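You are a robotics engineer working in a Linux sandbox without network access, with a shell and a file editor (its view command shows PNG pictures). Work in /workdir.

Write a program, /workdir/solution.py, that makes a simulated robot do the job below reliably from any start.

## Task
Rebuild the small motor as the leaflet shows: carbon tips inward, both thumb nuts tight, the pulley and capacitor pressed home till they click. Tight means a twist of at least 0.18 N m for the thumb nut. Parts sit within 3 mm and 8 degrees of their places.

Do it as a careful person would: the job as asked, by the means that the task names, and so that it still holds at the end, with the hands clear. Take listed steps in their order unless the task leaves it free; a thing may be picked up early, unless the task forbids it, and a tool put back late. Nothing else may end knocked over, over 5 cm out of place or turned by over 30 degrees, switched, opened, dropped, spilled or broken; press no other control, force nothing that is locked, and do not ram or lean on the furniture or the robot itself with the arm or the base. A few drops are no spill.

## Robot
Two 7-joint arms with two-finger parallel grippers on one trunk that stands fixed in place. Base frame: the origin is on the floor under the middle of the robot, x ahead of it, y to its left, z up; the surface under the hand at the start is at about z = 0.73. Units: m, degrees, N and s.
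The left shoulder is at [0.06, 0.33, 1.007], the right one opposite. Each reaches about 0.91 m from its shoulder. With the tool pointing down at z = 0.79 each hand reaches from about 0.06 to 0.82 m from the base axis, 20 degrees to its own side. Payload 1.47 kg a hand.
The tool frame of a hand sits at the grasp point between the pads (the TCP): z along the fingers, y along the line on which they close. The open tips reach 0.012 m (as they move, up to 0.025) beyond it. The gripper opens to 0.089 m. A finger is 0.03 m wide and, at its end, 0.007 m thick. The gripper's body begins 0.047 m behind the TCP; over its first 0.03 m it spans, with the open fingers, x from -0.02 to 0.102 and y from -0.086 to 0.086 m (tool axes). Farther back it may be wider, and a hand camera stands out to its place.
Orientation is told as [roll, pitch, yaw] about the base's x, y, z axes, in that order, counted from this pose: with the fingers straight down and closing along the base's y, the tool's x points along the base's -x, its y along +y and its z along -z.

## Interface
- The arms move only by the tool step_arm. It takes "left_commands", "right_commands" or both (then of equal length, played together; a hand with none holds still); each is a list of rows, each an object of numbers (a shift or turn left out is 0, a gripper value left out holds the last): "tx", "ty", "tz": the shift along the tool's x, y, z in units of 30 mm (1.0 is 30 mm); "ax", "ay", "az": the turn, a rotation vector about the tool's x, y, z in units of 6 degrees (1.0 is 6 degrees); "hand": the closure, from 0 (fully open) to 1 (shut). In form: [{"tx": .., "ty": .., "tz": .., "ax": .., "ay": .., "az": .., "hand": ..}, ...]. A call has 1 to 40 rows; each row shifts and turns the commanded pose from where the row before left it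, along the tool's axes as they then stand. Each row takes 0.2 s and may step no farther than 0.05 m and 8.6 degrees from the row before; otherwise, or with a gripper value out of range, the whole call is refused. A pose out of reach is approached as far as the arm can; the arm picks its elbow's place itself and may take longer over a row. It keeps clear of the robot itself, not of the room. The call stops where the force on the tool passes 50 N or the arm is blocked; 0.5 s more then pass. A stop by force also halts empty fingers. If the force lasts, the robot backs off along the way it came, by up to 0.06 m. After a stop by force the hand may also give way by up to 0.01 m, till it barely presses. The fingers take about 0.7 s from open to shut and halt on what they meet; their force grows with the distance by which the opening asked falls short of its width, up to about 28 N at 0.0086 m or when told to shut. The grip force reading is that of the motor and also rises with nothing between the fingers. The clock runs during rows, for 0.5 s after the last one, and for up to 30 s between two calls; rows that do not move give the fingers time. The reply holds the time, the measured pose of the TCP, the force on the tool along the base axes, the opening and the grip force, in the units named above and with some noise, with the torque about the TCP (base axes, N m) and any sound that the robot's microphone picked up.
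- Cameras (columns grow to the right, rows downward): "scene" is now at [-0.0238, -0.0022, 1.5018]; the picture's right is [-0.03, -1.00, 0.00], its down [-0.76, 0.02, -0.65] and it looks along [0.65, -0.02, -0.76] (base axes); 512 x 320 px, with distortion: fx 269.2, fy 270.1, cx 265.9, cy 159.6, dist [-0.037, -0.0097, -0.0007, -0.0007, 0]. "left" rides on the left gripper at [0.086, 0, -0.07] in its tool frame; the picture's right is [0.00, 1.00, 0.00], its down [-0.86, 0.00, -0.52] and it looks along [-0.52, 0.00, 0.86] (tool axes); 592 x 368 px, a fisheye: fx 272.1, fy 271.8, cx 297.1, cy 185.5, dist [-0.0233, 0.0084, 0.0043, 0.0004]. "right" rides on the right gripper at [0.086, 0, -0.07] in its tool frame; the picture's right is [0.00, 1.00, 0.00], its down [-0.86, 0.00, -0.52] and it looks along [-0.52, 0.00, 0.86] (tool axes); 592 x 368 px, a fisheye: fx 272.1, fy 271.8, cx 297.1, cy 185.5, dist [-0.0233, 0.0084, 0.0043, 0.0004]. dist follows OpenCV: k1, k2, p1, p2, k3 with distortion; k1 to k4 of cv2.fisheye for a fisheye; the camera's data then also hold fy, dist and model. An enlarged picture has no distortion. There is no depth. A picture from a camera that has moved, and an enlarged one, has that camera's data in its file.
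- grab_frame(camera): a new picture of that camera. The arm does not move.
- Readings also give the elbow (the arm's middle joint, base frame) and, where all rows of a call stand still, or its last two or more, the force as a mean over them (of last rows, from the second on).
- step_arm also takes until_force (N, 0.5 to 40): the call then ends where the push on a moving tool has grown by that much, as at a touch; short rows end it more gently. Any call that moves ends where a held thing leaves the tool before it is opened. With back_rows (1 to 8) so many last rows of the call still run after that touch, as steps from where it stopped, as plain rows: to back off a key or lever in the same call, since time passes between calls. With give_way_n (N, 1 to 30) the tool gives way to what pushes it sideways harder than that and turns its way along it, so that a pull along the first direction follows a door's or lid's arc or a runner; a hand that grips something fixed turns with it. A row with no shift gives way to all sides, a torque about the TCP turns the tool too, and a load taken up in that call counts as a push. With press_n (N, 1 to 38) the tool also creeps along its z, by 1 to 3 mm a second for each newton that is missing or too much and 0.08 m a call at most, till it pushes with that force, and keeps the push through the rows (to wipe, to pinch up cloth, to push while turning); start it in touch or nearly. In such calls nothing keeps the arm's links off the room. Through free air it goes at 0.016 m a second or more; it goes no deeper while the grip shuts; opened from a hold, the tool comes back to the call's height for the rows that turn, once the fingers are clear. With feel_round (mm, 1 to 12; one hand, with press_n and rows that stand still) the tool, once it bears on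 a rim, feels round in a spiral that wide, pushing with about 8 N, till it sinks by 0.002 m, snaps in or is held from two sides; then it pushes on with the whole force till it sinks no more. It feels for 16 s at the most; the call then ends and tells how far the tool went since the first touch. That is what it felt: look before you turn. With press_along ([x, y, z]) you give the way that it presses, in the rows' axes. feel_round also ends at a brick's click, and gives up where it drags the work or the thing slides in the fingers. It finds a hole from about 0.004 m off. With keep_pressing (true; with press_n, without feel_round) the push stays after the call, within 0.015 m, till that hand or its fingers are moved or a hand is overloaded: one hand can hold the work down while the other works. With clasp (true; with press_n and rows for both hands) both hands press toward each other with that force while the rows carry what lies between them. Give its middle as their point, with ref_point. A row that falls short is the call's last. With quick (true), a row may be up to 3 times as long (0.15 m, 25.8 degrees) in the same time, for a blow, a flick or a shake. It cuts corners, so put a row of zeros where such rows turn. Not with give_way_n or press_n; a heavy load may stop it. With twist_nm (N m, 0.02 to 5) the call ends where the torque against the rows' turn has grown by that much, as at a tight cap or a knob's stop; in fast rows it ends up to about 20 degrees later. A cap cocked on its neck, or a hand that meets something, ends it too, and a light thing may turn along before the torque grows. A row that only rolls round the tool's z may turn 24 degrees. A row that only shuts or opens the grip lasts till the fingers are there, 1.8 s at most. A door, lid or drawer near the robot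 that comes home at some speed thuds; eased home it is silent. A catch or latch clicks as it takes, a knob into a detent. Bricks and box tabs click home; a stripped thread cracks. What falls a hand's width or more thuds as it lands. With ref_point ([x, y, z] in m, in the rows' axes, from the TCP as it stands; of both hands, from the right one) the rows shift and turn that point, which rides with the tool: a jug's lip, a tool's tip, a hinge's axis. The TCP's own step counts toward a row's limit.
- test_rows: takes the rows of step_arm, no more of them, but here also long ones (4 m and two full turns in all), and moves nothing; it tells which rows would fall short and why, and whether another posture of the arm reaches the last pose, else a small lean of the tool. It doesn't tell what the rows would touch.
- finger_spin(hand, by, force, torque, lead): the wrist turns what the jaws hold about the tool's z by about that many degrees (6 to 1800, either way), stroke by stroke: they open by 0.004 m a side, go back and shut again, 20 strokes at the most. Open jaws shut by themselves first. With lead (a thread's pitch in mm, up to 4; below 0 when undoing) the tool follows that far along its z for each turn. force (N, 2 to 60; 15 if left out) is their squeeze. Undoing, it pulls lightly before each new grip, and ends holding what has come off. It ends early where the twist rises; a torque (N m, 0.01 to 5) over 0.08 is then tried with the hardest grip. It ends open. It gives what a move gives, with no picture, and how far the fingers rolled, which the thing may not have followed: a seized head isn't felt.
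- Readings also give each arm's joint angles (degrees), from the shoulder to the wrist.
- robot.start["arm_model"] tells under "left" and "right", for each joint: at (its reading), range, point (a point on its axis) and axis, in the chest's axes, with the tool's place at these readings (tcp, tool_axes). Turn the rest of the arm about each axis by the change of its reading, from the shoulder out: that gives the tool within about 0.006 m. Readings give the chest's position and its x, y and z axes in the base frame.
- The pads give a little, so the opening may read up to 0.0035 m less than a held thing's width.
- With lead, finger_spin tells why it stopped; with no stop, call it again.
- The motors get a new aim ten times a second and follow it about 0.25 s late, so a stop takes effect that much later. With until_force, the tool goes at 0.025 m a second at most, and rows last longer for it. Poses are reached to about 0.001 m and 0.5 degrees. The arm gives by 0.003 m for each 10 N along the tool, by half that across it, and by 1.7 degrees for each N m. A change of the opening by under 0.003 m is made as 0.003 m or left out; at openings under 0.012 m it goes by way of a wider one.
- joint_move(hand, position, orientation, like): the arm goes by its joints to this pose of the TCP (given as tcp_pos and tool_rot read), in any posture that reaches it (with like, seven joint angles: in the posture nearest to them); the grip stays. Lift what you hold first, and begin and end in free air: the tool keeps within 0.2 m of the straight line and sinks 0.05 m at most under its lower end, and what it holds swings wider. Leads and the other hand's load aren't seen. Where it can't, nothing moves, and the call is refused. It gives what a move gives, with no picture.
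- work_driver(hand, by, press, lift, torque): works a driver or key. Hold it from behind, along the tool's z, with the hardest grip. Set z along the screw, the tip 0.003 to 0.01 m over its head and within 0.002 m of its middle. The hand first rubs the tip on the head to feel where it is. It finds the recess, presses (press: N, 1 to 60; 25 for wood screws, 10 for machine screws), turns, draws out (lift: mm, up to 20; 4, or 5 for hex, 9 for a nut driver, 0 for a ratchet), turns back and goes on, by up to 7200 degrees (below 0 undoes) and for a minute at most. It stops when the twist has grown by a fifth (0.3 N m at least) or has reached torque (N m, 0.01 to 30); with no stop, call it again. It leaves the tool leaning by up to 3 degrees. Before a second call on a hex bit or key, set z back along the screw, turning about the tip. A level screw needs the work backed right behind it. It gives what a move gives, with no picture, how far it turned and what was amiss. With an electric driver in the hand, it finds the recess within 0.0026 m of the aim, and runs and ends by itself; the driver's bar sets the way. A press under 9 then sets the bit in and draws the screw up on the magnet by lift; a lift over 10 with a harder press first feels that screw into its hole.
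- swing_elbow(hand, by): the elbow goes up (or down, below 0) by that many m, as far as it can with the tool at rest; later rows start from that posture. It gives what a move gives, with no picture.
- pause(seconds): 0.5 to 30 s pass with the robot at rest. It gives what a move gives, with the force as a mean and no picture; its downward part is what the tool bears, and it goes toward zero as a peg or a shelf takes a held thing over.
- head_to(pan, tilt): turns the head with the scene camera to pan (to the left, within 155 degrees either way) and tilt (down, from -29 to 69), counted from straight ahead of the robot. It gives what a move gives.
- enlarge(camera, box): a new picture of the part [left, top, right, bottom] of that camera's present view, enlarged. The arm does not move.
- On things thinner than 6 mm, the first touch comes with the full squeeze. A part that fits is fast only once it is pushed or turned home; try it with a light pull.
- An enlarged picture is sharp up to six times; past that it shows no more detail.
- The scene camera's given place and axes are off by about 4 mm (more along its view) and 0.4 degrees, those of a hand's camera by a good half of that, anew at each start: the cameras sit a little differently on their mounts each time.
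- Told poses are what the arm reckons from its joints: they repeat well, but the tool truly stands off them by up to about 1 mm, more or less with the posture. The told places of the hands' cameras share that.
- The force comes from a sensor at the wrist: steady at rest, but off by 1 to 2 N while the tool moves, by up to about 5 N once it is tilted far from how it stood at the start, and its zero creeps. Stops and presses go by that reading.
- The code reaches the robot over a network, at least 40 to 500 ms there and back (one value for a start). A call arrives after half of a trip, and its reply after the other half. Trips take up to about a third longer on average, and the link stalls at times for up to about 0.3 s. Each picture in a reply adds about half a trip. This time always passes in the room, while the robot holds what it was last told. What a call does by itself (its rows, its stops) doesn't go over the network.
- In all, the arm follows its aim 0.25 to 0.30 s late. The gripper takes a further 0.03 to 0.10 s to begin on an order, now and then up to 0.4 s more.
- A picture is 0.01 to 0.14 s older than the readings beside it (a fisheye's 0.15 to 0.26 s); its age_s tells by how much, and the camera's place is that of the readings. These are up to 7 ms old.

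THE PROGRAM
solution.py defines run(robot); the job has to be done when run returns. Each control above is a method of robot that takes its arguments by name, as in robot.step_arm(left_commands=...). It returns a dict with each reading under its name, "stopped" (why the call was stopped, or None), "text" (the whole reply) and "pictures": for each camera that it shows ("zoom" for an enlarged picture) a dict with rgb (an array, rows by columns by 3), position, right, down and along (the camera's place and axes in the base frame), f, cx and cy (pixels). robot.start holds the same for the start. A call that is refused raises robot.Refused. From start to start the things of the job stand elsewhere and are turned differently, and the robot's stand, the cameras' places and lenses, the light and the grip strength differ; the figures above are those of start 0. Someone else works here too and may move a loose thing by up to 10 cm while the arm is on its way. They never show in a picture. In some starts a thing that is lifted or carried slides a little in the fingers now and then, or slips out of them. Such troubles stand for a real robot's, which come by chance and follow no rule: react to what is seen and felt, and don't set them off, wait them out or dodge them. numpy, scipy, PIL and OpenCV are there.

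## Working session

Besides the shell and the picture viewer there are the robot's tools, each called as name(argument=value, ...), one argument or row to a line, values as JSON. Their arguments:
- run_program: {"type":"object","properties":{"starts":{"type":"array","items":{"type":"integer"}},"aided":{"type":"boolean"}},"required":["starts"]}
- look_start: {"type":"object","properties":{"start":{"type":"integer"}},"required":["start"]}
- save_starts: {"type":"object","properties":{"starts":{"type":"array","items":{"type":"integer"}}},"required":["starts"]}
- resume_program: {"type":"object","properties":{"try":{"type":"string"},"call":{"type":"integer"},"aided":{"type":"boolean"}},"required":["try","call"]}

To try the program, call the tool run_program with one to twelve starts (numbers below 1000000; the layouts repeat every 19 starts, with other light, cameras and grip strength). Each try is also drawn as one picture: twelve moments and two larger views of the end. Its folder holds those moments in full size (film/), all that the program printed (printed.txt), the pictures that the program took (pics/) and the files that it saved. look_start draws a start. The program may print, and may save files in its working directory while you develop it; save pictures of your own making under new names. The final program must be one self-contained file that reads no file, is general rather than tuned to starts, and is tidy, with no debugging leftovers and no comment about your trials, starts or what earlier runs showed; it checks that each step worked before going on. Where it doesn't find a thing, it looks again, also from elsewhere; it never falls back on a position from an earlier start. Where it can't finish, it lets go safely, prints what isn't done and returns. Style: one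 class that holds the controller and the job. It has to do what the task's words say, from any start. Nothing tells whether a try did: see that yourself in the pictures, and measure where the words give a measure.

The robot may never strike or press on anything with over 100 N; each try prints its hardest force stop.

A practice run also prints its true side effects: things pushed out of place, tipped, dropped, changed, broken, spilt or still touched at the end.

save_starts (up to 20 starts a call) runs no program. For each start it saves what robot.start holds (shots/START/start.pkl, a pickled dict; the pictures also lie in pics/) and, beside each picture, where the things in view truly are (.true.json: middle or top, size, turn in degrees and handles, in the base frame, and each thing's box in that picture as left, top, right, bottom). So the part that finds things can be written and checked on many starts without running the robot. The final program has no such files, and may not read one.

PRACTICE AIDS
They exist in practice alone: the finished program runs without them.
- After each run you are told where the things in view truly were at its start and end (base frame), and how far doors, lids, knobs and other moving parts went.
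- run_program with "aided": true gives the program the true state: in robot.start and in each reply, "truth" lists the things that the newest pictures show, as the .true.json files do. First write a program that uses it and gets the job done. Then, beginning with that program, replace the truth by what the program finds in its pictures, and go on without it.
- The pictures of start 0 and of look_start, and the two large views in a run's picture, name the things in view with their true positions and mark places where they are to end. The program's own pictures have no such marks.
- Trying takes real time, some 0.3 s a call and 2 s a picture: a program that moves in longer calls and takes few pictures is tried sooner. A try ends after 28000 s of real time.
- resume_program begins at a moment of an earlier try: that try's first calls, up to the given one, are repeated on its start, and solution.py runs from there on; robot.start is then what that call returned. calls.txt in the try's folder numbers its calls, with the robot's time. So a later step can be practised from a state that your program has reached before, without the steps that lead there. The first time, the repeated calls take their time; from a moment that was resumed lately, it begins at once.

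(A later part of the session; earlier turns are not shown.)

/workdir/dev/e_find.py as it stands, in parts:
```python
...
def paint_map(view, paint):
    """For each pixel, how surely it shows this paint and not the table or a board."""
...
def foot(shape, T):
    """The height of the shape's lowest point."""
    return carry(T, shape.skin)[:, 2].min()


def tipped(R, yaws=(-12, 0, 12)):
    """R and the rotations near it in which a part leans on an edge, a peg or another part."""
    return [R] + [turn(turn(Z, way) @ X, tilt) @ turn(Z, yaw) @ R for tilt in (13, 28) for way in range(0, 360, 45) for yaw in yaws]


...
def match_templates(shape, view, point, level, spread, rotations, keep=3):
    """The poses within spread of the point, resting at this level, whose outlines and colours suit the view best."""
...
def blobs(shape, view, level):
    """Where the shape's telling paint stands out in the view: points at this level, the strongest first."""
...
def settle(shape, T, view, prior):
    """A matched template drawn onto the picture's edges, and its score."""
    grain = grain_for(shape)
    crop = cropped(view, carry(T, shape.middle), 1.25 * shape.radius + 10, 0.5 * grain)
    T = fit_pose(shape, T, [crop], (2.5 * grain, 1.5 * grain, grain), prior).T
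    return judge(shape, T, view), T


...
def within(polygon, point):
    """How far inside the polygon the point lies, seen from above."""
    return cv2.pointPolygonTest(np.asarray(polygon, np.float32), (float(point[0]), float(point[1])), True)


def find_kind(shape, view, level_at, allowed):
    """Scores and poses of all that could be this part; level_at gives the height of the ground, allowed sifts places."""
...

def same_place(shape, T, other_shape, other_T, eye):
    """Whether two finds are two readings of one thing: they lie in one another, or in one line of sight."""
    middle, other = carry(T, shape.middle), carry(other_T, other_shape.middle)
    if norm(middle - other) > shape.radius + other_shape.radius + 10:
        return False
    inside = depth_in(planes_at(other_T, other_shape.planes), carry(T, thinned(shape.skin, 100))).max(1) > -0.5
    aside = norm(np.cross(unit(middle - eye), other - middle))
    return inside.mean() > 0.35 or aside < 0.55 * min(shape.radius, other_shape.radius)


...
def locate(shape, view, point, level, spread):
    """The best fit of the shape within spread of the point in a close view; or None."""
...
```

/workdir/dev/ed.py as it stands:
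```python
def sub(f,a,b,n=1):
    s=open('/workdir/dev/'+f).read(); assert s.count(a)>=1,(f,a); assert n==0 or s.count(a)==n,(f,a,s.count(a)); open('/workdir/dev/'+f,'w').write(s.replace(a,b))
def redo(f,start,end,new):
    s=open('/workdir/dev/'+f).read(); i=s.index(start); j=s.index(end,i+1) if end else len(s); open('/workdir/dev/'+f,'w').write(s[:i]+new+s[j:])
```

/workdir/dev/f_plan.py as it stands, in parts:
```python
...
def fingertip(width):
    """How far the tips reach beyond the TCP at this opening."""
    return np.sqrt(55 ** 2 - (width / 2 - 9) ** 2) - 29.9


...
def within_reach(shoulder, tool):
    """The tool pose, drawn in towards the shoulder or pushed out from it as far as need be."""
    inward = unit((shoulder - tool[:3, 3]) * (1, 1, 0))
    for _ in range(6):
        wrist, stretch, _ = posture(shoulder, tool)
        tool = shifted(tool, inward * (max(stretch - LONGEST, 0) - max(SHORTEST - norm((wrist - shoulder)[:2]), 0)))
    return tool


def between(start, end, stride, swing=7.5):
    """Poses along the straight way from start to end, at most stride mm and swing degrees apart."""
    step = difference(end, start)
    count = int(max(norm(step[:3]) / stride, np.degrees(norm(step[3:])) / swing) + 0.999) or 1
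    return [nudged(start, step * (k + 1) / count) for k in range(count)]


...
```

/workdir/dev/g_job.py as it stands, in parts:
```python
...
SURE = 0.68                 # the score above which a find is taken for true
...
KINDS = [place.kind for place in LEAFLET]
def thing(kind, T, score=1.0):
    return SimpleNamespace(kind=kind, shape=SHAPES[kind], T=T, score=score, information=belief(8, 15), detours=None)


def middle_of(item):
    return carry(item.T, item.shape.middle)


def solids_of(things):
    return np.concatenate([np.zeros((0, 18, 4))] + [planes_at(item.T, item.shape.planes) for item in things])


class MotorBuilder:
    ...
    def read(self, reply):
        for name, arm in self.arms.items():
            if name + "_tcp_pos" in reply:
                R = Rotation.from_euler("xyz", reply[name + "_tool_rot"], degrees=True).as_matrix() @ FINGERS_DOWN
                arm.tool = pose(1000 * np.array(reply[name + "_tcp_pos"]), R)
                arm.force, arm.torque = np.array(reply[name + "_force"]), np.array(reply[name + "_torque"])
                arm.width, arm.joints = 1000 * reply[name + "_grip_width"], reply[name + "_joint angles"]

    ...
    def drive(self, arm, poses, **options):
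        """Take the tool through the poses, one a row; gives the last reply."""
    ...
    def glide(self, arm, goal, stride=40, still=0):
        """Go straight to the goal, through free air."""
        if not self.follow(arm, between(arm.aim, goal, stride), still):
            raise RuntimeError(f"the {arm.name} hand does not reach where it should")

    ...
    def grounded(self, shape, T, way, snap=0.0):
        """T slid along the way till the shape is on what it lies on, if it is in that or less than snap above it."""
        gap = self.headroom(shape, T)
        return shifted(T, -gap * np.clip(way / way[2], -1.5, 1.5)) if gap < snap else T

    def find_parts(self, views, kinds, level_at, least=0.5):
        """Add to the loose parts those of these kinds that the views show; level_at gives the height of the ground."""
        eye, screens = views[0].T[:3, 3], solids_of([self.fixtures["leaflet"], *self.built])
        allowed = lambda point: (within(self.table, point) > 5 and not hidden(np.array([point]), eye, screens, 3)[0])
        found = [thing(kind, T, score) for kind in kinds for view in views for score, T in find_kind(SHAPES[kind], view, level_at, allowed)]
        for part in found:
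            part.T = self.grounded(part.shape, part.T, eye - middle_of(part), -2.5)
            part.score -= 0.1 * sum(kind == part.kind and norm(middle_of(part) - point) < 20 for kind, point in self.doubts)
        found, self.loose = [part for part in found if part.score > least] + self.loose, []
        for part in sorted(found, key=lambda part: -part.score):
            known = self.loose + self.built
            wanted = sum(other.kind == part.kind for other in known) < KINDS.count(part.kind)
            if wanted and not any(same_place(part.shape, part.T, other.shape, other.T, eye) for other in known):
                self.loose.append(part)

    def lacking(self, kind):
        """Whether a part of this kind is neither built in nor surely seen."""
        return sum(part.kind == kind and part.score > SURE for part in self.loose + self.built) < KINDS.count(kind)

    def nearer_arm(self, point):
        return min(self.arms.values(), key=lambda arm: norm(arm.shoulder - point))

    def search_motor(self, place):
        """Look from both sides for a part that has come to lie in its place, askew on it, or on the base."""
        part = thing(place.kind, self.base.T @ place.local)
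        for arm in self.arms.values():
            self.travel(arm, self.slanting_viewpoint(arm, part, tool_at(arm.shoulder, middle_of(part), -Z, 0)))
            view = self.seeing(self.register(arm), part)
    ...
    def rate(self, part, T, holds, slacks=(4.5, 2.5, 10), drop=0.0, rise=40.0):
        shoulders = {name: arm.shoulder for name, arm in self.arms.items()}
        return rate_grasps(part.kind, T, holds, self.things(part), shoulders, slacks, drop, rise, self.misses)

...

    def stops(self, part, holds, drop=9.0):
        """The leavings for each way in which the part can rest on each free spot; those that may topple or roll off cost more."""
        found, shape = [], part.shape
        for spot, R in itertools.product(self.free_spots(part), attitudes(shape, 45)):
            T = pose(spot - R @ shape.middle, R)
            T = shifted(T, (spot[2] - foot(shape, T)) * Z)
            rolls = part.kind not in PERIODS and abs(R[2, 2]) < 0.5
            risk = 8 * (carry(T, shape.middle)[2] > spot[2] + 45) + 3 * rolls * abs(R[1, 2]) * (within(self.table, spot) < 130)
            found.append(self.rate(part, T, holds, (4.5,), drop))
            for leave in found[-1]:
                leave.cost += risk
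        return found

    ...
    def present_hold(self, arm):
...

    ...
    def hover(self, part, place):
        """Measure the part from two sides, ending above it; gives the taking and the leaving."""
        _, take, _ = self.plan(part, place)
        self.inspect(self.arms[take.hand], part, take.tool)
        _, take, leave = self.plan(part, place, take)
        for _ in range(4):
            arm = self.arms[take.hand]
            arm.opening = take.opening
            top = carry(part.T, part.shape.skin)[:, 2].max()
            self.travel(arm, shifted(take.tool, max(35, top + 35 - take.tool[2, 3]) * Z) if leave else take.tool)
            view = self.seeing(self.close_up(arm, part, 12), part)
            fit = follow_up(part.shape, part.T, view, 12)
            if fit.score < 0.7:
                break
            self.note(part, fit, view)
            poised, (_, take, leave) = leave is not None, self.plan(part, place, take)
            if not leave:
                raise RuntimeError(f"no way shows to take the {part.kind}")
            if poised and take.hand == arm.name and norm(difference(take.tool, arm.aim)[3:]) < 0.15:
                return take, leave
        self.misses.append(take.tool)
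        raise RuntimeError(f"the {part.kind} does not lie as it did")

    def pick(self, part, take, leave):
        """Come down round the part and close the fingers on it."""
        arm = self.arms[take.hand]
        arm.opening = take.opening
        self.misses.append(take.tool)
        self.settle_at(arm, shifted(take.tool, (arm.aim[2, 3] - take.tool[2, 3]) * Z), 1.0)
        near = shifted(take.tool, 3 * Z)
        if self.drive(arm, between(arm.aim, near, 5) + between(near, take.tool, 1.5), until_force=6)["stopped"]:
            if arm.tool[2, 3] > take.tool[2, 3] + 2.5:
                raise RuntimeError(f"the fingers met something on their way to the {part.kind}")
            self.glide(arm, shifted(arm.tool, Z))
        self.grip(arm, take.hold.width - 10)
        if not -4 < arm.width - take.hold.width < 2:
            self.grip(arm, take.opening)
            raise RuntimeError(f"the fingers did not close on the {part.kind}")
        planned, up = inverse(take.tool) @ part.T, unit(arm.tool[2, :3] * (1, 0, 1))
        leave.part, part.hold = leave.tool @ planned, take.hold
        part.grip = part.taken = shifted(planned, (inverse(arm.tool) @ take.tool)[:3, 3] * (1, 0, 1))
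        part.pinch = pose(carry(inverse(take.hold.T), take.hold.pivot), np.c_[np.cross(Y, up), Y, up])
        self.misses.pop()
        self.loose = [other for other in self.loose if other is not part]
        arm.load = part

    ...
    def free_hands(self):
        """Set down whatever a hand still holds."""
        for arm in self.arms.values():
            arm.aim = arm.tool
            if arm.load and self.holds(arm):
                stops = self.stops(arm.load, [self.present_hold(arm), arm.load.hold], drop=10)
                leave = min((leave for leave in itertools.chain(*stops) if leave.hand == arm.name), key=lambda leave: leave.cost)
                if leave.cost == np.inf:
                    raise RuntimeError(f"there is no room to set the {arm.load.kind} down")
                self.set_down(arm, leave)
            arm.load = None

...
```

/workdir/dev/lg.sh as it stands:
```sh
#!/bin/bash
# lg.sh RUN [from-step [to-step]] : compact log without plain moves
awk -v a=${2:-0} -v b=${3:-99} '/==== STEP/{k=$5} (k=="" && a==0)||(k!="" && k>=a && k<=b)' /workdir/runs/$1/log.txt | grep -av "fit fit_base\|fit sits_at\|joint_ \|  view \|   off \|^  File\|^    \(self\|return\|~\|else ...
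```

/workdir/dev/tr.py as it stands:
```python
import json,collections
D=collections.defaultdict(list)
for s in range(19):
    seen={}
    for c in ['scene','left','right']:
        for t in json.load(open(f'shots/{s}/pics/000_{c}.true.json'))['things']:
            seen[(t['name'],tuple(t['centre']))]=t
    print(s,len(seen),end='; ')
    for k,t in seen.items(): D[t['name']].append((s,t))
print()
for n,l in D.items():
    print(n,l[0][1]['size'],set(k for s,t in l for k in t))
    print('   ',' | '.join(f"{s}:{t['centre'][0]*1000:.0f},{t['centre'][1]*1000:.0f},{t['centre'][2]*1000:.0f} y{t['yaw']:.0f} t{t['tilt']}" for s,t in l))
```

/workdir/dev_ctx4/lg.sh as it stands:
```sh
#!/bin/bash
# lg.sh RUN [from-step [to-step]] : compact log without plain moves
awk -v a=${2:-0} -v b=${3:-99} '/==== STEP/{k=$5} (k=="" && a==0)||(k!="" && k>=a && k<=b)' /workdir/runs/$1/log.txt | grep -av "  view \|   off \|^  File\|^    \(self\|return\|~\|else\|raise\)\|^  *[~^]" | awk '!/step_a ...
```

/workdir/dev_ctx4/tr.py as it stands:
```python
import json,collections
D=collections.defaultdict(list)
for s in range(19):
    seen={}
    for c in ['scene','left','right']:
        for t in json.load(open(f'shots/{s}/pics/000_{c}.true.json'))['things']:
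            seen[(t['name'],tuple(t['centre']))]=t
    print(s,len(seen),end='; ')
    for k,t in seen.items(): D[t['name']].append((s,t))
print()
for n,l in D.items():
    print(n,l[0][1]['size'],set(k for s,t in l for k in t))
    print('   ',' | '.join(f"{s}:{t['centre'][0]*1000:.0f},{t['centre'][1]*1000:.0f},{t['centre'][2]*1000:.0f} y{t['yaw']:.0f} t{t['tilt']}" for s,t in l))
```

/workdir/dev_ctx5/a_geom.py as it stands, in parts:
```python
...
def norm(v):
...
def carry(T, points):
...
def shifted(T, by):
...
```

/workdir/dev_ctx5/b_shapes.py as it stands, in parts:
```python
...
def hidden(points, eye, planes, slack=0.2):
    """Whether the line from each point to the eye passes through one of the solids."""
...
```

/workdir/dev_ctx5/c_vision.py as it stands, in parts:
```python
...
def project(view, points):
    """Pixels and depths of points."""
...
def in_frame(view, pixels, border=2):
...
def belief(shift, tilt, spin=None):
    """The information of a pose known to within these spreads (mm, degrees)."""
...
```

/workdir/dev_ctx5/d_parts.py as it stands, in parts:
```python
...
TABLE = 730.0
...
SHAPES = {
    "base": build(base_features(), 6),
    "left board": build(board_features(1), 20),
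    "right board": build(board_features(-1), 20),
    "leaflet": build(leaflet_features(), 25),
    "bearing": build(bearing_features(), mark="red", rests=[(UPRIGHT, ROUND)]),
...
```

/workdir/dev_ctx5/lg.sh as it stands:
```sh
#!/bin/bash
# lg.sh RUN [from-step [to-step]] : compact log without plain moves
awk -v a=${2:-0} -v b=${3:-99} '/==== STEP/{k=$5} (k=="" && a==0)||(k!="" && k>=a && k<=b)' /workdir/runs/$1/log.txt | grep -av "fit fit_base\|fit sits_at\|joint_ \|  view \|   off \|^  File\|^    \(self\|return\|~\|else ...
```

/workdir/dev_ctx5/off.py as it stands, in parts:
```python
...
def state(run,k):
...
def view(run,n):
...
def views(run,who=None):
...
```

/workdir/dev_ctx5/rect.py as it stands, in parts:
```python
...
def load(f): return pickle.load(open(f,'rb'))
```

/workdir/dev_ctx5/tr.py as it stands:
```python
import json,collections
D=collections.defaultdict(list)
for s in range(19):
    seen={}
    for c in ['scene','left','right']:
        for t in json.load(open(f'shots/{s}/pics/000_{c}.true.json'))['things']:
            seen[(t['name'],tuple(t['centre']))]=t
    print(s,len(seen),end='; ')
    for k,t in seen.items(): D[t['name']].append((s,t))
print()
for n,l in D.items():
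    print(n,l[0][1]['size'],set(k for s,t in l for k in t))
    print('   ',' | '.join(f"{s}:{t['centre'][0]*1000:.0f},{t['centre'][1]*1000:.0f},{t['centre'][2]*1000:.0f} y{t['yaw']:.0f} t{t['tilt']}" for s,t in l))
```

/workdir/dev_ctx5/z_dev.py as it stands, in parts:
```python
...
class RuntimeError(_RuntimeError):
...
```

```bash
cd /workdir; grep -a -h "FORCE" runs/020_start1/log.txt | cut -c1-170 | head -12; W=170 dev/lg.sh 020_start1 12 13
```

```text
[196 551]   step_a r 30 {'until_force': 6} [645.  -96.1 838.9] F [-3.2 -2.2 -0.5] M [ 0.03 -0.12 -0.02] w14.0 j46,30 stopped in row 21 (right hand): FORCE
[197 552]   step_a r 11 {'until_force': 6} [645.  -96.3 833.7] F [-1.4 -1.3 -0.6] M [ 0.08 -0.17  0.  ] w14.0 j45,30 stopped in row 3 (right hand): FORCE
[198 555]   step_a r 10 {'until_force': 6} [645.1 -96.1 801.4] F [-0.9 -1.3  0.3] M [ 0.01 -0.05  0.  ] w14.0 j39,35 stopped in row 10 (right hand): FORCE
[406 981]   step_a r 12 {'until_force': 6} [655.  -10.9 899.1] F [ 0.  -0.7  0. ] M [ 0.04 -0.1  -0.04] w26.0 j11,-13 stopped in row 11 (right hand): FORCE
[430 1183]   step_a r 12 {'until_force': 6} [654.8 -90.8 899.3] F [-0.2 -0.6  0. ] M [ 0.06 -0.05  0.01] w25.3 j10,-20 stopped in row 7 (right hand): FORCE
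[458 1387]   step_a l 12 {'until_force': 6} [ 598.9 -110.   783.9] F [0.3 1.  0.8] M [-0.11 -0.01 -0.05] w24.8 j9,-88 stopped in row 10 (left hand): FORCE
[311 800] ==== STEP 12 washer call 311 
[315 813] note washer sc1.22 [590.1 -329.3 740.3] z[0. -0. 1.] ERR[-2.9 5.7 -7.7] tilt 0.0/0
[315 813] spots [516. -54. 730.] [656. -544. 730.] [696. 246. 739.]
[315 813] !!!! SETBACK no way shows to take the washer
[315 813] ==== STEP 12 washer call 315 recover
[322 817] PARTS 6s pulley 1.17 [600 -433 748] up1.0; nut 1.09 [546 -336 747] up1.0; capacitor 1.05 [816 256 742] up-0.0; washer 1.04 [598 -289 740] up1.0; nut 1.02 [516 -
[322 817] ==== STEP 12 washer call 322 
[324 828] note washer sc1.24 [590.3 -285. 748.2] z[0. 0. 1.] ERR[-2.7 -0. 0.2] tilt 0.0/0
[326 834] note washer sc1.21 [591.5 -284.9 748.2] z[0. -0. 1.] ERR[-1.5 0.1 0.2] tilt 0.0/0
[328 837] note washer sc1.22 [591.4 -284.7 748.2] z[0. 0. 1.] ERR[-1.6 0.3 0.2] tilt 0.0/0
[328 837] plan washer 4.4 right w 20 [-4. 0. 24.] yaw-256 lean15 roll0 c0.8 l0.0 | yaw-120 lean15 roll-0 c2.0 l4.7 
[330 842] step_a r 9 {'until_force': 6} [591.9 -288.1 771.5] F [-0.3 -0.6 0. ]  w28.3 j5,106
[334 849] held sup0.96 sc1.20
[334 849] sight washer [-0.8 -0.7 -0.2] [-0.2 -3.1 -0.1] ERR[-0.8 -0.9 0.5] tilt 3.3/2
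[337 855] step_a r 9 {'until_force': 6} [655.5 -9.1 886.2] F [-0.5 -0.9 0.4]  w18.9 j36,-26
[337 855] SHORT 4.6 gate 11.6 end 4.7 dF [0.3 -0.5 0.5]
[340 857] SITS True
[340 857] ==== STEP 13 washer call 340 
[342 862] note washer sc1.14 [591.7 -336.6 748.2] z[-0. 0. 1.] ERR[0.7 -0.6 0.2] tilt 0.0/0
[344 868] note washer sc1.18 [590.2 -335.8 748.2] z[-0. 0. 1.] ERR[-0.8 0.2 0.2] tilt 0.0/0
[346 871] note washer sc1.21 [590.1 -336. 748.2] z[0. -0. 1.] ERR[-0.9 -0. 0.2] tilt 0.0/0
[346 871] plan washer 3.1 right w 20 [0. 0. 21.] yaw-225 lean-0 roll-0 c0.6 l0.0 | yaw-90 lean-0 roll-0 c2.0 l4.6 
[348 875] step_a r 9 {'until_force': 6} [589.8 -335.9 768. ] F [-0.6 -0.2 0.1]  w28.8 j10,49
[352 882] held sup0.95 sc1.15
[352 882] sight washer [0.2 -1. 0.1] [-0.5 0.5 -0. ] ERR[-1.1 -0.9 0.2] tilt 0.8/2
[356 888] step_a r 9 {'until_force': 6} [655.6 -91.9 882.3] F [-0.5 -0.3 0. ]  w20.0 j32,-56
[356 888] SHORT 4.6 gate 11.6 end 4.6 dF [0.2 0.2 0.2]
[359 891] SITS True
```

```bash
cd /workdir; cat > /tmp/e.py <<'EOF'
exec(open('/workdir/dev/ed.py').read())
sub('g_job.py','''        near = shifted(take.tool, 3 * Z)
        if self.drive(arm, between(arm.aim, near, 5) + between(near, take.tool, 1.5), until_force=6)["stopped"]:
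            if arm.tool[2, 3] > take.tool[2, 3] + 2.5:
                raise RuntimeError(f"the fingers met something on their way to the {part.kind}")
            self.glide(arm, shifted(arm.tool, Z))
''','''        tips, bottom = carry(take.tool, fingertip(take.hold.width) * Z), foot(part.shape, part.T)
        flat = bottom < tips[2] < bottom + 1    # so slight a hold is had only with the fingertips right on the ground
        near, end = shifted(take.tool, 3 * Z), shifted(take.tool, -2.5 * flat * Z)
        if self.drive(arm, between(arm.aim, near, 5) + between(near, end, 1.5), until_force=6)["stopped"]:
            if arm.tool[2, 3] > take.tool[2, 3] + 2.5:
                raise RuntimeError(f"the fingers met something on their way to the {part.kind}")
            self.glide(arm, shifted(arm.tool, (fingertip(take.hold.width) - fingertip(take.opening)) * Z))
''')
sub('g_job.py','flat = bottom < tips[2] < bottom + 1 ','flat = part.kind == "washer" and tips[2] > bottom ')
sub('g_job.py','''        for _ in range(4):
            take, leave = self.hover(part, place)''','''        for _ in range(6):
            take, leave = self.hover(part, place)''')
sub('g_job.py','leave.cost += risk','leave.cost += risk + 0.5 * leave.lift')
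sub('g_job.py','stops = self.stops(arm.load, [self.present_hold(arm), arm.load.hold], drop=10)','stops = self.stops(arm.load, [self.present_hold(arm), arm.load.hold])')
sub('g_job.py','def stops(self, part, holds, drop=9.0):','def stops(self, part, holds):')
sub('g_job.py','found.append(self.rate(part, T, holds, (4.5,), drop))','found.append(self.rate(part, T, holds, (4.5,), 10.0))')
sub('g_job.py','those that may topple or roll off cost more."""','a fall, a topple or a roll costs more."""')
EOF
python /tmp/e.py; W=1500 dev/lg.sh 020_start18 0 0 | grep -a "PARTS\|MOUNT" | head; grep -a "view scene" runs/020_start18/log.txt | head -12
```

```text
[18 52] MOUNT left [1.22 0.44 0.31] [-0.01 0.13 -0.36] base [704.9 149.4 743.3] z[0.002 0.001 1. ] yaw-90.3
[29 85] MOUNT right [-1.43 1.38 -3.11] [-0.07 0.15 -0.15] base [703.9 149.1 743.9] z[0.003 -0.001 1. ] yaw-90.2
[33 93] MOUNT head [0.45 8.2 -2.94] [-0.11 0. -0.14] left board [695. 408.2 739.2] z[-0.001 -0. 1. ] yaw-90.6 right board [696. -124.4 739.2] z[-0. 0.001 1. ] yaw-81.4 base [703.9 149.1 743.9] z[0.003 -0.001 1. ] yaw-90.2 leaflet [916.7 53.8 730. ] z[0.144 -0.99 -0. ] yaw8.3
[33 93] PARTS 23s capacitor 1.13 [797 385 752] up0.0; sleeve 1.13 [582 358 754] up1.0; nut 1.03 [595 -114 747] up1.0; nut 1.02 [581 -185 747] up1.0; sleeve 1.02 [673 -37 754] up1.0; sleeve 1.02 [676 262 745] up1.0; pulley 1.01 [533 -96 739] up1.0; bracket 1.01 [695 -143 746] up-1.0; plate 1.01 [648 474 744] up1.0; holder 0.92 [629 253 738] up1.0; bearing 0.90 [727 387 743] up1.0; holder 0.88 [753 492 745] up-0.1; fan 0.87 [797 -187 744] up1.0; sleeve 0.85 [671 25 736] up-0.0; rotor 0.84 [759 -26 809] up1.0; bearing 0.82 [580 -43 744] up1.0; washer 0.81 [648 -109 740] up1.0; washer 0.79 [656 -159 740] up1.0;
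[101 212] PARTS 27s capacitor 1.12 [797 385 752] up0.0; sleeve 1.12 [582 358 754] up1.0; sleeve 1.06 [673 -37 754] up1.0; nut 1.05 [596 -115 747] up1.0; plate 1.03 [648 474 744] up1.0; bracket 1.02 [695 -143 746] up-1.0; pulley 1.01 [533 -96 739] up1.0; sleeve 1.01 [675 262 745] up1.0; nut 0.99 [581 -185 747] up1.0; bearing 0.94 [565 153 734] up1.0; fan 0.88 [797 -187 744] up1.0; holder 0.88 [630 253 738] up1.0; holder 0.88 [753 492 745] up-0.1; sleeve 0.87 [671 24 736] up-0.0; bearing 0.85 [726 386 743] up1.0; washer 0.84 [649 -109 740] up1.0; rotor 0.84 [759 -26 809] up1.0; washer 0.79 [656 -159 740] up1.0;
[6 15]   view scene [  0   0 512 320] prepare
[31 93]   view scene [ 60.  85. 236. 195.] prepare
[32 93]   view scene [138.  85. 314. 195.] prepare
[33 93]   view scene [216.  85. 392. 195.] prepare
[99 212]   view scene [ 60.  83. 236. 193.] recover
[100 212]   view scene [138.  83. 314. 193.] recover
[101 212]   view scene [215.  83. 391. 193.] recover
```

```bash
cd /workdir; cat > /tmp/t.py <<'EOF'
exec(open('/workdir/dev/off.py').read())
b=state('020_start18',0)
v,_=view('020_start18',31); v.T=v.told@b.head_mount
sh=SHAPES['stator']
print(b.table)
seeds=blobs(sh,v,TABLE+23); print(np.round(seeds[:8]))
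for s,T in find_kind(sh,v,b.level_at,lambda p: True): print('%.2f'%s,np.round(carry(T,sh.middle)),np.round(T[:3,2],2))
f=locate(sh,v,np.array([848,504,760.]),TABLE,25); print(f.score,f.support,np.round(carry(f.T,sh.middle)),np.round(f.T[:3,2],2))
px=project(v,np.array([848,504,760.]))[0]; print(px)
im=cv2.resize(np.uint8(v.rgb),None,fx=2,fy=2,interpolation=cv2.INTER_CUBIC); cv2.imwrite('/tmp/m.png',im[...,::-1])
EOF
python /tmp/t.py
```

```text
[[ 486.62128 -562.1048 ]
 [1311.3676  -567.2231 ]
 [1320.1719   851.48553]
 [ 495.42566  856.6038 ]]
[[789. 973. 753.]
 [980. 961. 753.]
 [899. 964. 753.]
 [651. 457. 753.]
 [876. 500. 753.]]
0.14 [774. 990. 760.] [ 0.87 -0.5   0.03]
0.03 [779. 998. 759.] [ 1.   -0.1   0.02]
0.11 [1005.  981.  753.] [-0.01 -0.01  1.  ]
0.20 [957. 928. 758.] [ 0.01 -1.   -0.04]
-0.04 [903. 999. 753.] [0.01 0.06 1.  ]
0.08 [875. 945. 753.] [-0.   -0.02  1.  ]
0.25 [632. 463. 769.] [0.12 0.99 0.03]
0.21 [602. 444. 762.] [0.07 0.03 1.  ]
0.44 [838. 493. 758.] [ 0.03 -1.   -0.03]
0.42 [847. 501. 753.] [-0.04 -0.03  1.  ]
0.9583052326078889 0.8215323686599731 [858. 507. 752.] [-0.29  0.01 -0.96]
[296.5479547   73.34748234]
```

View /tmp/m.png

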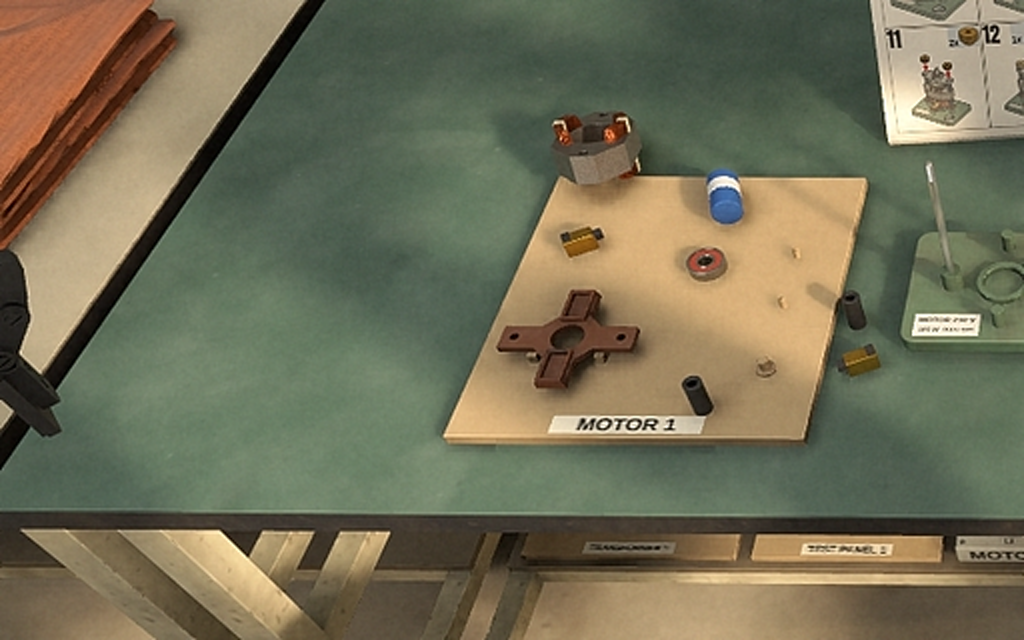

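```bash
cd /workdir; cat > /tmp/e.py <<'EOF'
exec(open('/workdir/dev/ed.py').read())
redo('g_job.py','    def find_parts(self','    def lacking(self','''    def find_parts(self, views, kinds, level_at, least=0.5):
        """Add to the loose parts those of these kinds that the views show; level_at gives the height of the ground."""
        eye, screens = views[0].T[:3, 3], solids_of([self.fixtures["leaflet"], *self.built])
        allowed = lambda point: (within(self.table, point) > 5 and not hidden(np.array([point]), eye, screens, 3)[0])
        finds = [(thing(kind, T, score), view) for kind in kinds for view in views
                 for score, T in find_kind(SHAPES[kind], view, level_at, allowed)]
        self.adopt([part for part, _ in finds], eye, least)
        sure = [part for part in self.loose + self.built if part.score > SURE]
        for kind in filter(self.lacking, kinds):
            doubtful = [(part, view) for part, view in sorted(finds, key=lambda find: -find[0].score) if part.kind == kind
                        and not any(same_place(part.shape, part.T, other.shape, other.T, eye) for other in sure)]
            self.adopt([thing(kind, T, score - 0.05) for part, view in doubtful[:6]
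                        for score, T in find_leaning(part.shape, part.T, view)], eye, least)

    def adopt(self, found, eye, least):
        """Keep the best of the loose parts and these finds, as many of a kind as the motor has, and each thing once."""
        for part in found:
            part.T = self.grounded(part.shape, part.T, eye - middle_of(part), -2.5)
            part.score -= 0.1 * sum(kind == part.kind and norm(middle_of(part) - point) < 20 for kind, point in self.doubts)
        found, self.loose = [part for part in found if part.score > least] + self.loose, []
        for part in sorted(found, key=lambda part: -part.score):
            known = self.loose + self.built
            wanted = sum(other.kind == part.kind for other in known) < KINDS.count(part.kind)
            if wanted and not any(same_place(part.shape, part.T, other.shape, other.T, eye) for other in known):
                self.loose.append(part)

''')
sub('e_find.py','''def same_place(''','''def find_leaning(shape, T, view):
    """Scores and poses of the shape where it leans on something, near a pose in which it matches poorly."""
    starts = match_templates(shape, view, carry(T, shape.middle), foot(shape, T), 0.3 * shape.radius + 3, tipped(T[:3, :3]))
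    return [settle(shape, start, view, belief((8, 8, 2), 8)) for start in starts]


def same_place(''')
EOF
python /tmp/e.py; cat > /tmp/t.py <<'EOF'
exec(open('/workdir/dev/off.py').read())
for run in sys.argv[1:]:
    b=state(run,0); ns=[n for n in views(run,['prepare','survey']) if view(run,n)[0].cam=='scene'][-3:]
    vs=[view(run,n)[0] for n in ns]
    for v in vs: v.T=v.told@b.head_mount
    b.loose=[]; print(run,ns); b.find_parts(vs,set(KINDS),b.level_at); print(len(b.loose), [k for k in set(KINDS) if b.lacking(k)])
EOF
(python /tmp/t.py 020_start18 020_start1 > /tmp/o1 2>&1 & python /tmp/t.py 020_start2 020_start9 > /tmp/o2 2>&1; wait); cat /tmp/o1 /tmp/o2 | sed 's/  */ /g' | python -c "
import sys
for l in sys.stdin:
    if l.startswith('PARTS'): p=l.split(';'); print(p[0][:10],';'.join(x for x in p if 'stator' in x or 'holder' in x or 'washer' in x or ' 0.7' in x or ' 0.6' in x or ' 0.5' in x))
    else: print(l,end='')"
```

```text
020_start18 [31, 32, 33]
PARTS 62s   holder 0.92 [629 253 738] up1.0; holder 0.88 [753 492 745] up-0.1; washer 0.81 [ 641 -108 748] up1.0; washer 0.79 [ 648 -157 749] up1.0; stator 0.74 [851 503 758] up1.0
19 []
020_start1 [37, 38, 39]
PARTS 45s   washer 0.95 [ 591 -336 749] up1.0; holder 0.92 [559 157 747] up1.0; washer 0.73 [ 515 -266 740] up1.0
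16 ['stator', 'plate', 'holder']
020_start2 [35, 36, 37]
PARTS 65s   washer 1.05 [ 493 -101 749] up1.0; washer 1.01 [ 495 -151 748] up1.0; holder 0.91 [466 356 747] up1.0
17 ['holder', 'stator']
020_start9 [35, 36, 37]
PARTS 42s   washer 0.97 [ 593 -306 748] up1.0; washer 0.94 [ 588 -355 748] up1.0; holder 0.89 [509 108 747] up1.0; holder 0.84 [703 110 747] up1.0
16 ['plate', 'stator', 'bearing']
```

```bash
cd /workdir; sed -i "s/ns=\[n for n in views(run,\['prepare','survey'\]) if view(run,n)\[0\].cam=='scene'\]\[-3:\]/ns=[n for n in views(run,['prepare','survey']) if n>25 and view(run,n)[0].cam=='scene']/" /tmp/t.py; cat > /tmp/f.py <<'EOF'
import sys
for l in sys.stdin:
    if l.startswith('PARTS'): p=l.split(';'); print(p[0][:10],';'.join(x for x in p if 'stator' in x or 'holder' in x or 'washer' in x or ' 0.7' in x or ' 0.6' in x or ' 0.5' in x))
    else: print(l,end='')
EOF
(python /tmp/t.py 020_start1 > /tmp/o1 2>&1 & python /tmp/t.py 020_start2 020_start9 > /tmp/o2 2>&1; wait); cat /tmp/o1 /tmp/o2 | sed 's/  */ /g' | python /tmp/f.py; python dev/tr.py 2 2>/dev/null | head -20
```

```text
020_start1 [34, 35, 36, 37, 38, 39]
PARTS 97s   holder 0.97 [513 263 747] up1.0; washer 0.95 [ 591 -336 749] up1.0; stator 0.94 [751 333 762] up1.0; holder 0.92 [559 157 747] up1.0; washer 0.73 [ 515 -266 740] up1.0
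19 []
020_start2 [32, 33, 34, 35, 36, 37]
PARTS 120s  washer 1.05 [ 493 -101 749] up1.0; washer 1.01 [ 495 -151 748] up1.0; stator 0.96 [617 544 759] up1.0; holder 0.91 [466 356 747] up1.0; holder 0.72 [388 442 753] up0.8
19 []
020_start9 [32, 33, 34, 35, 36, 37]
PARTS 62s   washer 0.97 [ 593 -306 748] up1.0; washer 0.94 [ 588 -355 748] up1.0; holder 0.92 [509 108 747] up1.0; stator 0.90 [738 345 762] up1.0; holder 0.88 [703 110 747] up1.0
18 ['bearing']
0 16; 1 16; 2 16; 3 16; 4 16; 5 16; 6 16; 7 16; 8 16; 9 16; 10 16; 11 16; 12 16; 13 16; 14 16; 15 16; 16 16; 17 16; 18 16; 
ball bearing [0.03, 0.03, 0.009] {'centre', 'yaw', 'size', 'foot_top_z', 'tilt', 'name', 'box'}
    0:518,108,734 y-177 t0 | 0:519,-193,745 y-19 t6 | 1:649,80,743 y-96 t0 | 1:518,-387,743 y140 t0 | 2:514,328,743 y-154 t0 | 2:557,-20,743 y66 t0 | 3:515,69,739 y-121 t22 | 3:676,-244,743 y-153 t0 | 4:420,143,743 y-95 t0 | 4:518,-209,743 y121 t0 | 5:578,243,745 y132 t7 | 5:638,-134,743 y-175 t0 | 6:386,260,734 y41 t0 | 6:473,-155,743 y84 t0 | 7:631,246,743 y155 t0 | 7:599,-54,743 y-176 t0 | 8:385,179,734 y64 t0 | 8:450,-177,745 y30 t6 | 9:489,305,739 y62 t21 | 9:641,-288,743 y60 t0 | 10:407,254,734 y28 t0 | 10:423,-34,743 y147 t0 | 11:399,301,741 y-146 t28 | 11:470,-170,746 y-90 t0 | 12:559,204,734 y-19 t0 | 12:522,-73,743 y-19 t0 | 13:635,187,743 y-177 t0 | 13:520,-220,746 y-90 t0 | 14:698,216,743 y180 t0 | 14:607,-176,743 y-29 t0 | 15:418,158,743 y-161 t0 | 15:450,-247,743 y95 t0 | 16:387,258,734 y4 t0 | 16:574,-105,743 y-179 t0 | 17:406,288,743 y29 t0 | 17:552,-92,743 y-98 t0 | 18:726,388,743 y-13 t0 | 18:582,-43,743 y148 t0
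brush plate [0.1, 0.092, 0.009] {'centre', 'yaw', 'size', 'foot_top_z', 'tilt', 'name', 'box'}
    0:540,320,751 y-90 t0 | 1:590,270,751 y-90 t0 | 2:484,442,751 y-83 t0 | 3:590,270,751 y-90 t0 | 4:490,270,751 y-90 t0 | 5:628,393,751 y-94 t0 | 6:490,370,751 y-90 t0 | 7:590,420,751 y-90 t0 | 8:490,320,751 y-90 t0 | 9:586,293,751 y-88 t0 | 10:485,495,751 y-90 t0 | 11:490,320,751 y-90 t0 | 12:567,423,751 y-89 t0 | 13:540,270,751 y-90 t0 | 14:587,307,751 y-90 t0 | 15:490,270,751 y-90 t0 | 16:490,370,751 y-90 t0 | 17:461,444,751 y-89 t0 | 18:640,470,751 y-90 t0
brush holder [0.012, 0.03, 0.017] {'centre', 'yaw', 'size', 'foot_top_z', 'tilt', 'name', 'box'}
    0:453,243,747 y-115 t0 | 0:617,294,747 y-164 t0 | 1:515,263,747 y-117 t0 | 1:560,157,747 y176 t0 | 2:393,445,746 y97 t36 | 2:467,355,747 y-176 t0 | 3:651,185,747 y-89 t0 | 3:487,215,736 y-25 t90 | 4:550,127,747 y32 t0 | 4:379,62,738 y-175 t0 | 5:546,386,747 y142 t0 | 5:659,204,747 y25 t0 | 6:508,231,747 y6 t0 | 6:465,258,747 y93 t0 | 7:515,221,744 y-157 t23 | 7:588,323,747 y-66 t0 | 8:576,215,747 y57 t0 | 8:415,103,738 y103 t0 | 9:508,108,747 y-166 t0 | 9:702,110,747 y-91 t0 | 10:387,450,742 y-123 t26 | 10:410,403,747 y162 t0 | 11:491,174,747 y-114 t0 | 11:461,108,738 y128 t0 | 12:667,363,747 y43 t0 | 12:487,238,747 y-12 t0 | 13:473,64,738 y124 t0 | 13:459,245,747 y12 t0 | 14:652,399,738 y91 t0 | 14:521,210,747 y75 t0 | 15:483,53,738 y-76 t0 | 15:436,50,738 y3 t0 | 16:567,425,747 y-171 t0 | 16:410,395,747 y-161 t0 | 17:386,437,747 y-34 t0 | 17:563,284,747 y-116 t0 | 18:630,254,738 y-154 t0 | 18:749,491,747 y28 t0
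spacer sleeve [0.014, 0.014, 0.03] {'centre', 'yaw', 'size', 'foot_top_z', 'tilt', 'name', 'box'}
    0:653,414,736 y0 t90 | 0:469,279,754 y172 t0 | 0:475,-157,754 y-131 t0 | 0:561,-147,754 y-105 t0 | 1:488,190,745 y33 t0 | 1:692,65,745 y28 t0 | 1:679,-209,754 y-170 t0 | 1:532,-190,754 y80 t0 | 2:522,280,754 y165 t0 | 2:419,368,754 y67 t0 | 2:427,-40,754 y-55 t0 | 2:493,-256,754 y62 t0 | 3:519,186,754 y-3 t0 | 3:656,66,745 y-80 t0 | 3:637,-298,754 y88 t0 | 3:512,-457,736 y1 t90 | 4:476,82,754 y-17 t0 | 4:568,315,754 y-32 t0 | 4:554,-256,754 y69 t0 | 4:386,-186,745 y-161 t0 | 5:566,313,754 y-178 t0 | 5:707,211,754 y-135 t0 | 5:562,-288,754 y156 t0 | 5:601,-91,754 y126 t0 | 6:399,162,745 y99 t0 | 6:573,297,754 y-104 t0 | 6:510,-132,754 y-94 t0 | 6:475,-62,745 y52 t0 | 7:680,212,745 y-177 t0 | 7:494,323,745 y131 t0 | 7:677,-111,754 y-40 t0 | 7:673,-37,754 y176 t0 | 8:459,213,754 y-73 t0 | 8:488,135,754 y-153 t0 | 8:535,-170,754 y-90 t0 | 8:387,-157,736 y86 t90 | 9:657,175,754 y89 t0 | 9:516,205,754 y6 t0 | 9:553,-223,754 y100 t0 | 9:488,-245,736 y79 t90 | 10:553,537,754 y-165 t0 | 10:530,415,754 y2 t0 | 10:513,-26,754 y83 t0 | 10:412,36,745 y26 t0 | 11:446,241,754 y-150 t0 | 11:376,239,745 y-134 t0 | 11:499,-346,754 y99 t0 | 11:484,-112,745 y-106 t0 | 12:488,362,754 y-56 t0 | 12:604,211,745 y-70 t0 | 12:555,-178,754 y178 t0 | 12:699,-81,754 y65 t0 | 13:595,86,754 y6 t0 | 13:460,144,754 y-43 t0 | 13:602,-235,754 y-176 t0 | 13:527,-161,736 y-8 t90 | 14:504,170,754 y146 t0 | 14:670,119,754 y54 t0 | 14:511,-200,754 y-157 t0 | 14:562,-408,745 y-163 t0 | 15:557,53,745 y51 t0 | 15:390,223,745 y174 t0 | 15:443,-204,754 y123 t0 | 15:598,-269,754 y117 t0 | 16:559,348,754 y91 t0 | 16:495,466,736 y178 t90 | 16:419,-230,754 y153 t0 | 16:385,-303,745 y161 t0 | 17:576,213,745 y159 t0 | 17:532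,447,754 y-129 t0 | 17:507,-112,754 y83 t0 | 17:449,-303,754 y167 t0 | 18:676,263,745 y69 t0 | 18:582,358,754 y-46 t0 | 18:676,-36,754 y-81 t0 | 18:673,26,736 y-173 t90
small stator [0.096, 0.058, 0.046] {'centre', 'yaw', 'size', 'foot_top_z', 'tilt', 'name', 'box'}
    0:721,290,762 y-169 t0 | 1:753,333,762 y150 t0 | 2:619,542,758 y33 t12 | 3:786,325,758 y120 t12 | 4:655,322,762 y-137 t0 | 5:781,446,762 y77 t0 | 6:658,417,762 y-71 t0 | 7:777,419,762 y-123 t0 | 8:667,352,762 y-67 t0 | 9:738,345,762 y40 t0 | 10:665,535,762 y-10 t0 | 11:626,285,762 y-60 t0 | 12:711,465,762 y95 t0 | 13:722,248,762 y103 t0 | 14:753,428,753 y-95 t0 | 15:763,271,753 y151 t0 | 16:633,417,762 y-97 t0 | 17:641,470,762 y-148 t0 | 18:848,504,759 y-171 t16
wound rotor [0.039, 0.039, 0.141] {'centre', 'yaw', 'size', 'foot_top_z', 'tilt', 'name', 'box'}
    0:739,-289,800 y-25 t0 | 1:722,-474,800 y94 t0 | 2:668,-280,800 y14 t0 | 3:781,-452,800 y-53 t0 | 4:684,-284,809 y-30 t0 | 5:836,-204,800 y-120 t0 | 6:696,-235,800 y-19 t0 | 7:864,-117,749 y-89 t90 | 8:626,-199,809 y-90 t0 | 9:786,-425,800 y-64 t0 | 10:657,-73,809 y-90 t0 | 11:704,-190,800 y14 t0 | 12:767,-303,800 y10 t0 | 13:692,-454,800 y-7 t0 | 14:813,-271,800 y177 t0 | 15:671,-260,809 y-66 t0 | 16:685,-118,809 y-72 t0 | 17:639,-102,809 y47 t0 | 18:761,-25,809 y76 t0
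cooling fan [0.054, 0.054, 0.011] {'centre', 'yaw', 'size', 'foot_top_z', 'tilt', 'name', 'box'}
    0:664,-344,748 y-91 t0 | 1:730,-385,748 y-90 t0 | 2:632,-199,748 y-89 t0 | 3:730,-385,748 y-90 t0 | 4:639,-382,748 y-91 t0 | 5:765,-288,748 y-94 t0 | 6:630,-297,748 y-90 t0 | 7:728,-235,748 y-92 t0 | 8:630,-335,748 y-90 t0 | 9:719,-419,748 y-96 t0 | 10:614,-211,748 y-93 t0 | 11:630,-335,748 y-90 t0 | 12:730,-235,748 y-90 t0 | 13:680,-385,748 y-90 t0 | 14:728,-332,748 y-90 t0 | 15:629,-379,748 y-94 t0 | 16:636,-289,748 y-90 t0 | 17:644,-263,748 y-86 t0 | 18:795,-184,748 y-81 t0
bearing bracket [0.102, 0.044, 0.013] {'centre', 'yaw', 'size', 'foot_top_z', 'tilt', 'name', 'box'}
    0:563,-304,753 y91 t21 | 1:629,-302,755 y154 t2 | 2:551,-166,753 y-89 t0 | 3:650,-397,751 y110 t7 | 4:560,-345,753 y-91 t0 | 5:688,-248,753 y-94 t0 | 6:549,-262,753 y-90 t0 | 7:649,-197,753 y-92 t0 | 8:531,-294,753 y-58 t0 | 9:643,-376,753 y-96 t0 | 10:536,-171,753 y-93 t0 | 11:514,-260,755 y-90 t3 | 12:643,-161,752 y-102 t8 | 13:610,-316,753 y96 t8 | 14:648,-298,753 y-90 t0 | 15:552,-338,753 y-94 t0 | 16:532,-267,754 y-72 t2 | 17:557,-208,753 y87 t0 | 18:695,-141,751 y-102 t16
washer [0.02, 0.02, 0.002] {'centre', 'yaw', 'size', 'foot_top_z', 'tilt', 'name', 'box'}
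    0:529,-241,748 y-91 t0 | 0:528,-291,748 y-91 t0 | 1:593,-335,748 y-90 t0 | 2:493,-102,748 y-89 t0 | 2:494,-152,748 y-89 t0 | 3:593,-285,748 y-90 t0 | 3:593,-335,748 y-90 t0 | 4:504,-279,748 y-91 t0 | 4:503,-329,748 y-91 t0 | 5:635,-180,748 y-94 t0 | 5:632,-230,748 y-94 t0 | 6:492,-197,748 y-90 t0 | 6:492,-247,748 y-90 t0 | 7:595,-130,748 y-92 t0 | 7:593,-179,748 y-92 t0 | 8:493,-235,748 y-90 t0 | 8:493,-285,748 y-90 t0 | 9:593,-305,748 y-96 t0 | 9:588,-355,748 y-96 t0 | 10:483,-103,748 y-93 t0 | 10:480,-153,748 y-93 t0 | 11:492,-235,748 y-92 t3 | 11:493,-285,748 y-90 t3 | 12:593,-135,748 y-90 t0 | 12:593,-185,748 y-90 t0 | 13:543,-285,748 y-90 t0 | 13:543,-335,748 y-90 t0 | 14:591,-233,748 y-90 t0 | 14:591,-283,748 y-90 t0 | 15:500,-269,748 y-94 t0 | 15:496,-319,748 y-94 t0 | 16:499,-189,748 y-90 t0 | 16:500,-239,750 y-90 t19 | 17:499,-175,748 y-86 t0 | 17:503,-224,748 y-86 t0 | 18:644,-107,748 y-81 t0 | 18:652,-156,748 y-81 t0
thumb nut [0.026, 0.025, 0.016] {'centre', 'yaw', 'size', 'foot_top_z', 'tilt', 'name', 'box'}
```

```bash
cd /workdir; cat > /tmp/t.py <<'EOF'
exec(open('/workdir/dev/off.py').read())
b=state('020_start9',0); P=np.array([489,305,739.]); sh=SHAPES['bearing']; ims=[]
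for n in range(32,38):
    v,_=view('020_start9',n); v.T=v.told@b.head_mount
    px=project(v,P)[0]
    if not in_frame(v,px): continue
    seeds=blobs(sh,v,TABLE+5); print(n,np.round(seeds[:16,:2]).astype(int).tolist())
    for s,T in find_kind(sh,v,b.level_at,lambda p: norm(p-P)<40): print('%.2f'%s,np.round(carry(T,sh.middle)),np.round(T[:3,2],2),[('%.2f'%s2,np.round(carry(T2,sh.middle))) for s2,T2 in find_leaning(sh,T,v)])
    x,y=np.int32(px); pm=np.dstack([paint_map(v,'red')*255]*3)
    ims.append(np.hstack([cv2.resize(np.uint8(cv2.getRectSubPix(np.uint8(a),(80,80),(int(x),int(y)))),None,fx=4,fy=4,interpolation=cv2.INTER_CUBIC) for a in (v.rgb,pm)]))
cv2.imwrite('/tmp/m.png',np.vstack(ims)[...,::-1])
EOF
python /tmp/t.py; W=1500 dev/lg.sh 020_start9 0 0 | grep -a PARTS | tr ';' '\n' | grep bearing
```

```text
32 [[568, 297], [633, 299], [598, 323], [598, 258], [753, 366], [971, 829]]
33 [[568, 297], [633, 298], [600, 331], [599, 259], [755, 370]]
 bearing 0.86 [641 -288 743] up1.0
 bearing 1.07 [518 -48 734] up1.0
[108 251] PARTS 0s bearing 1.07 [518 -48 734] up1.0
[111 261] PARTS 0s bearing 1.07 [518 -48 734] up1.0
[113 265] PARTS 0s bearing 1.31 [518 -48 735] up1.0
[115 268] PARTS 0s bearing 1.31 [518 -48 735] up1.0
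[118 276] PARTS 0s bearing 1.31 [518 -48 735] up1.0
 bearing 1.02 [487 305 734] up1.0
```

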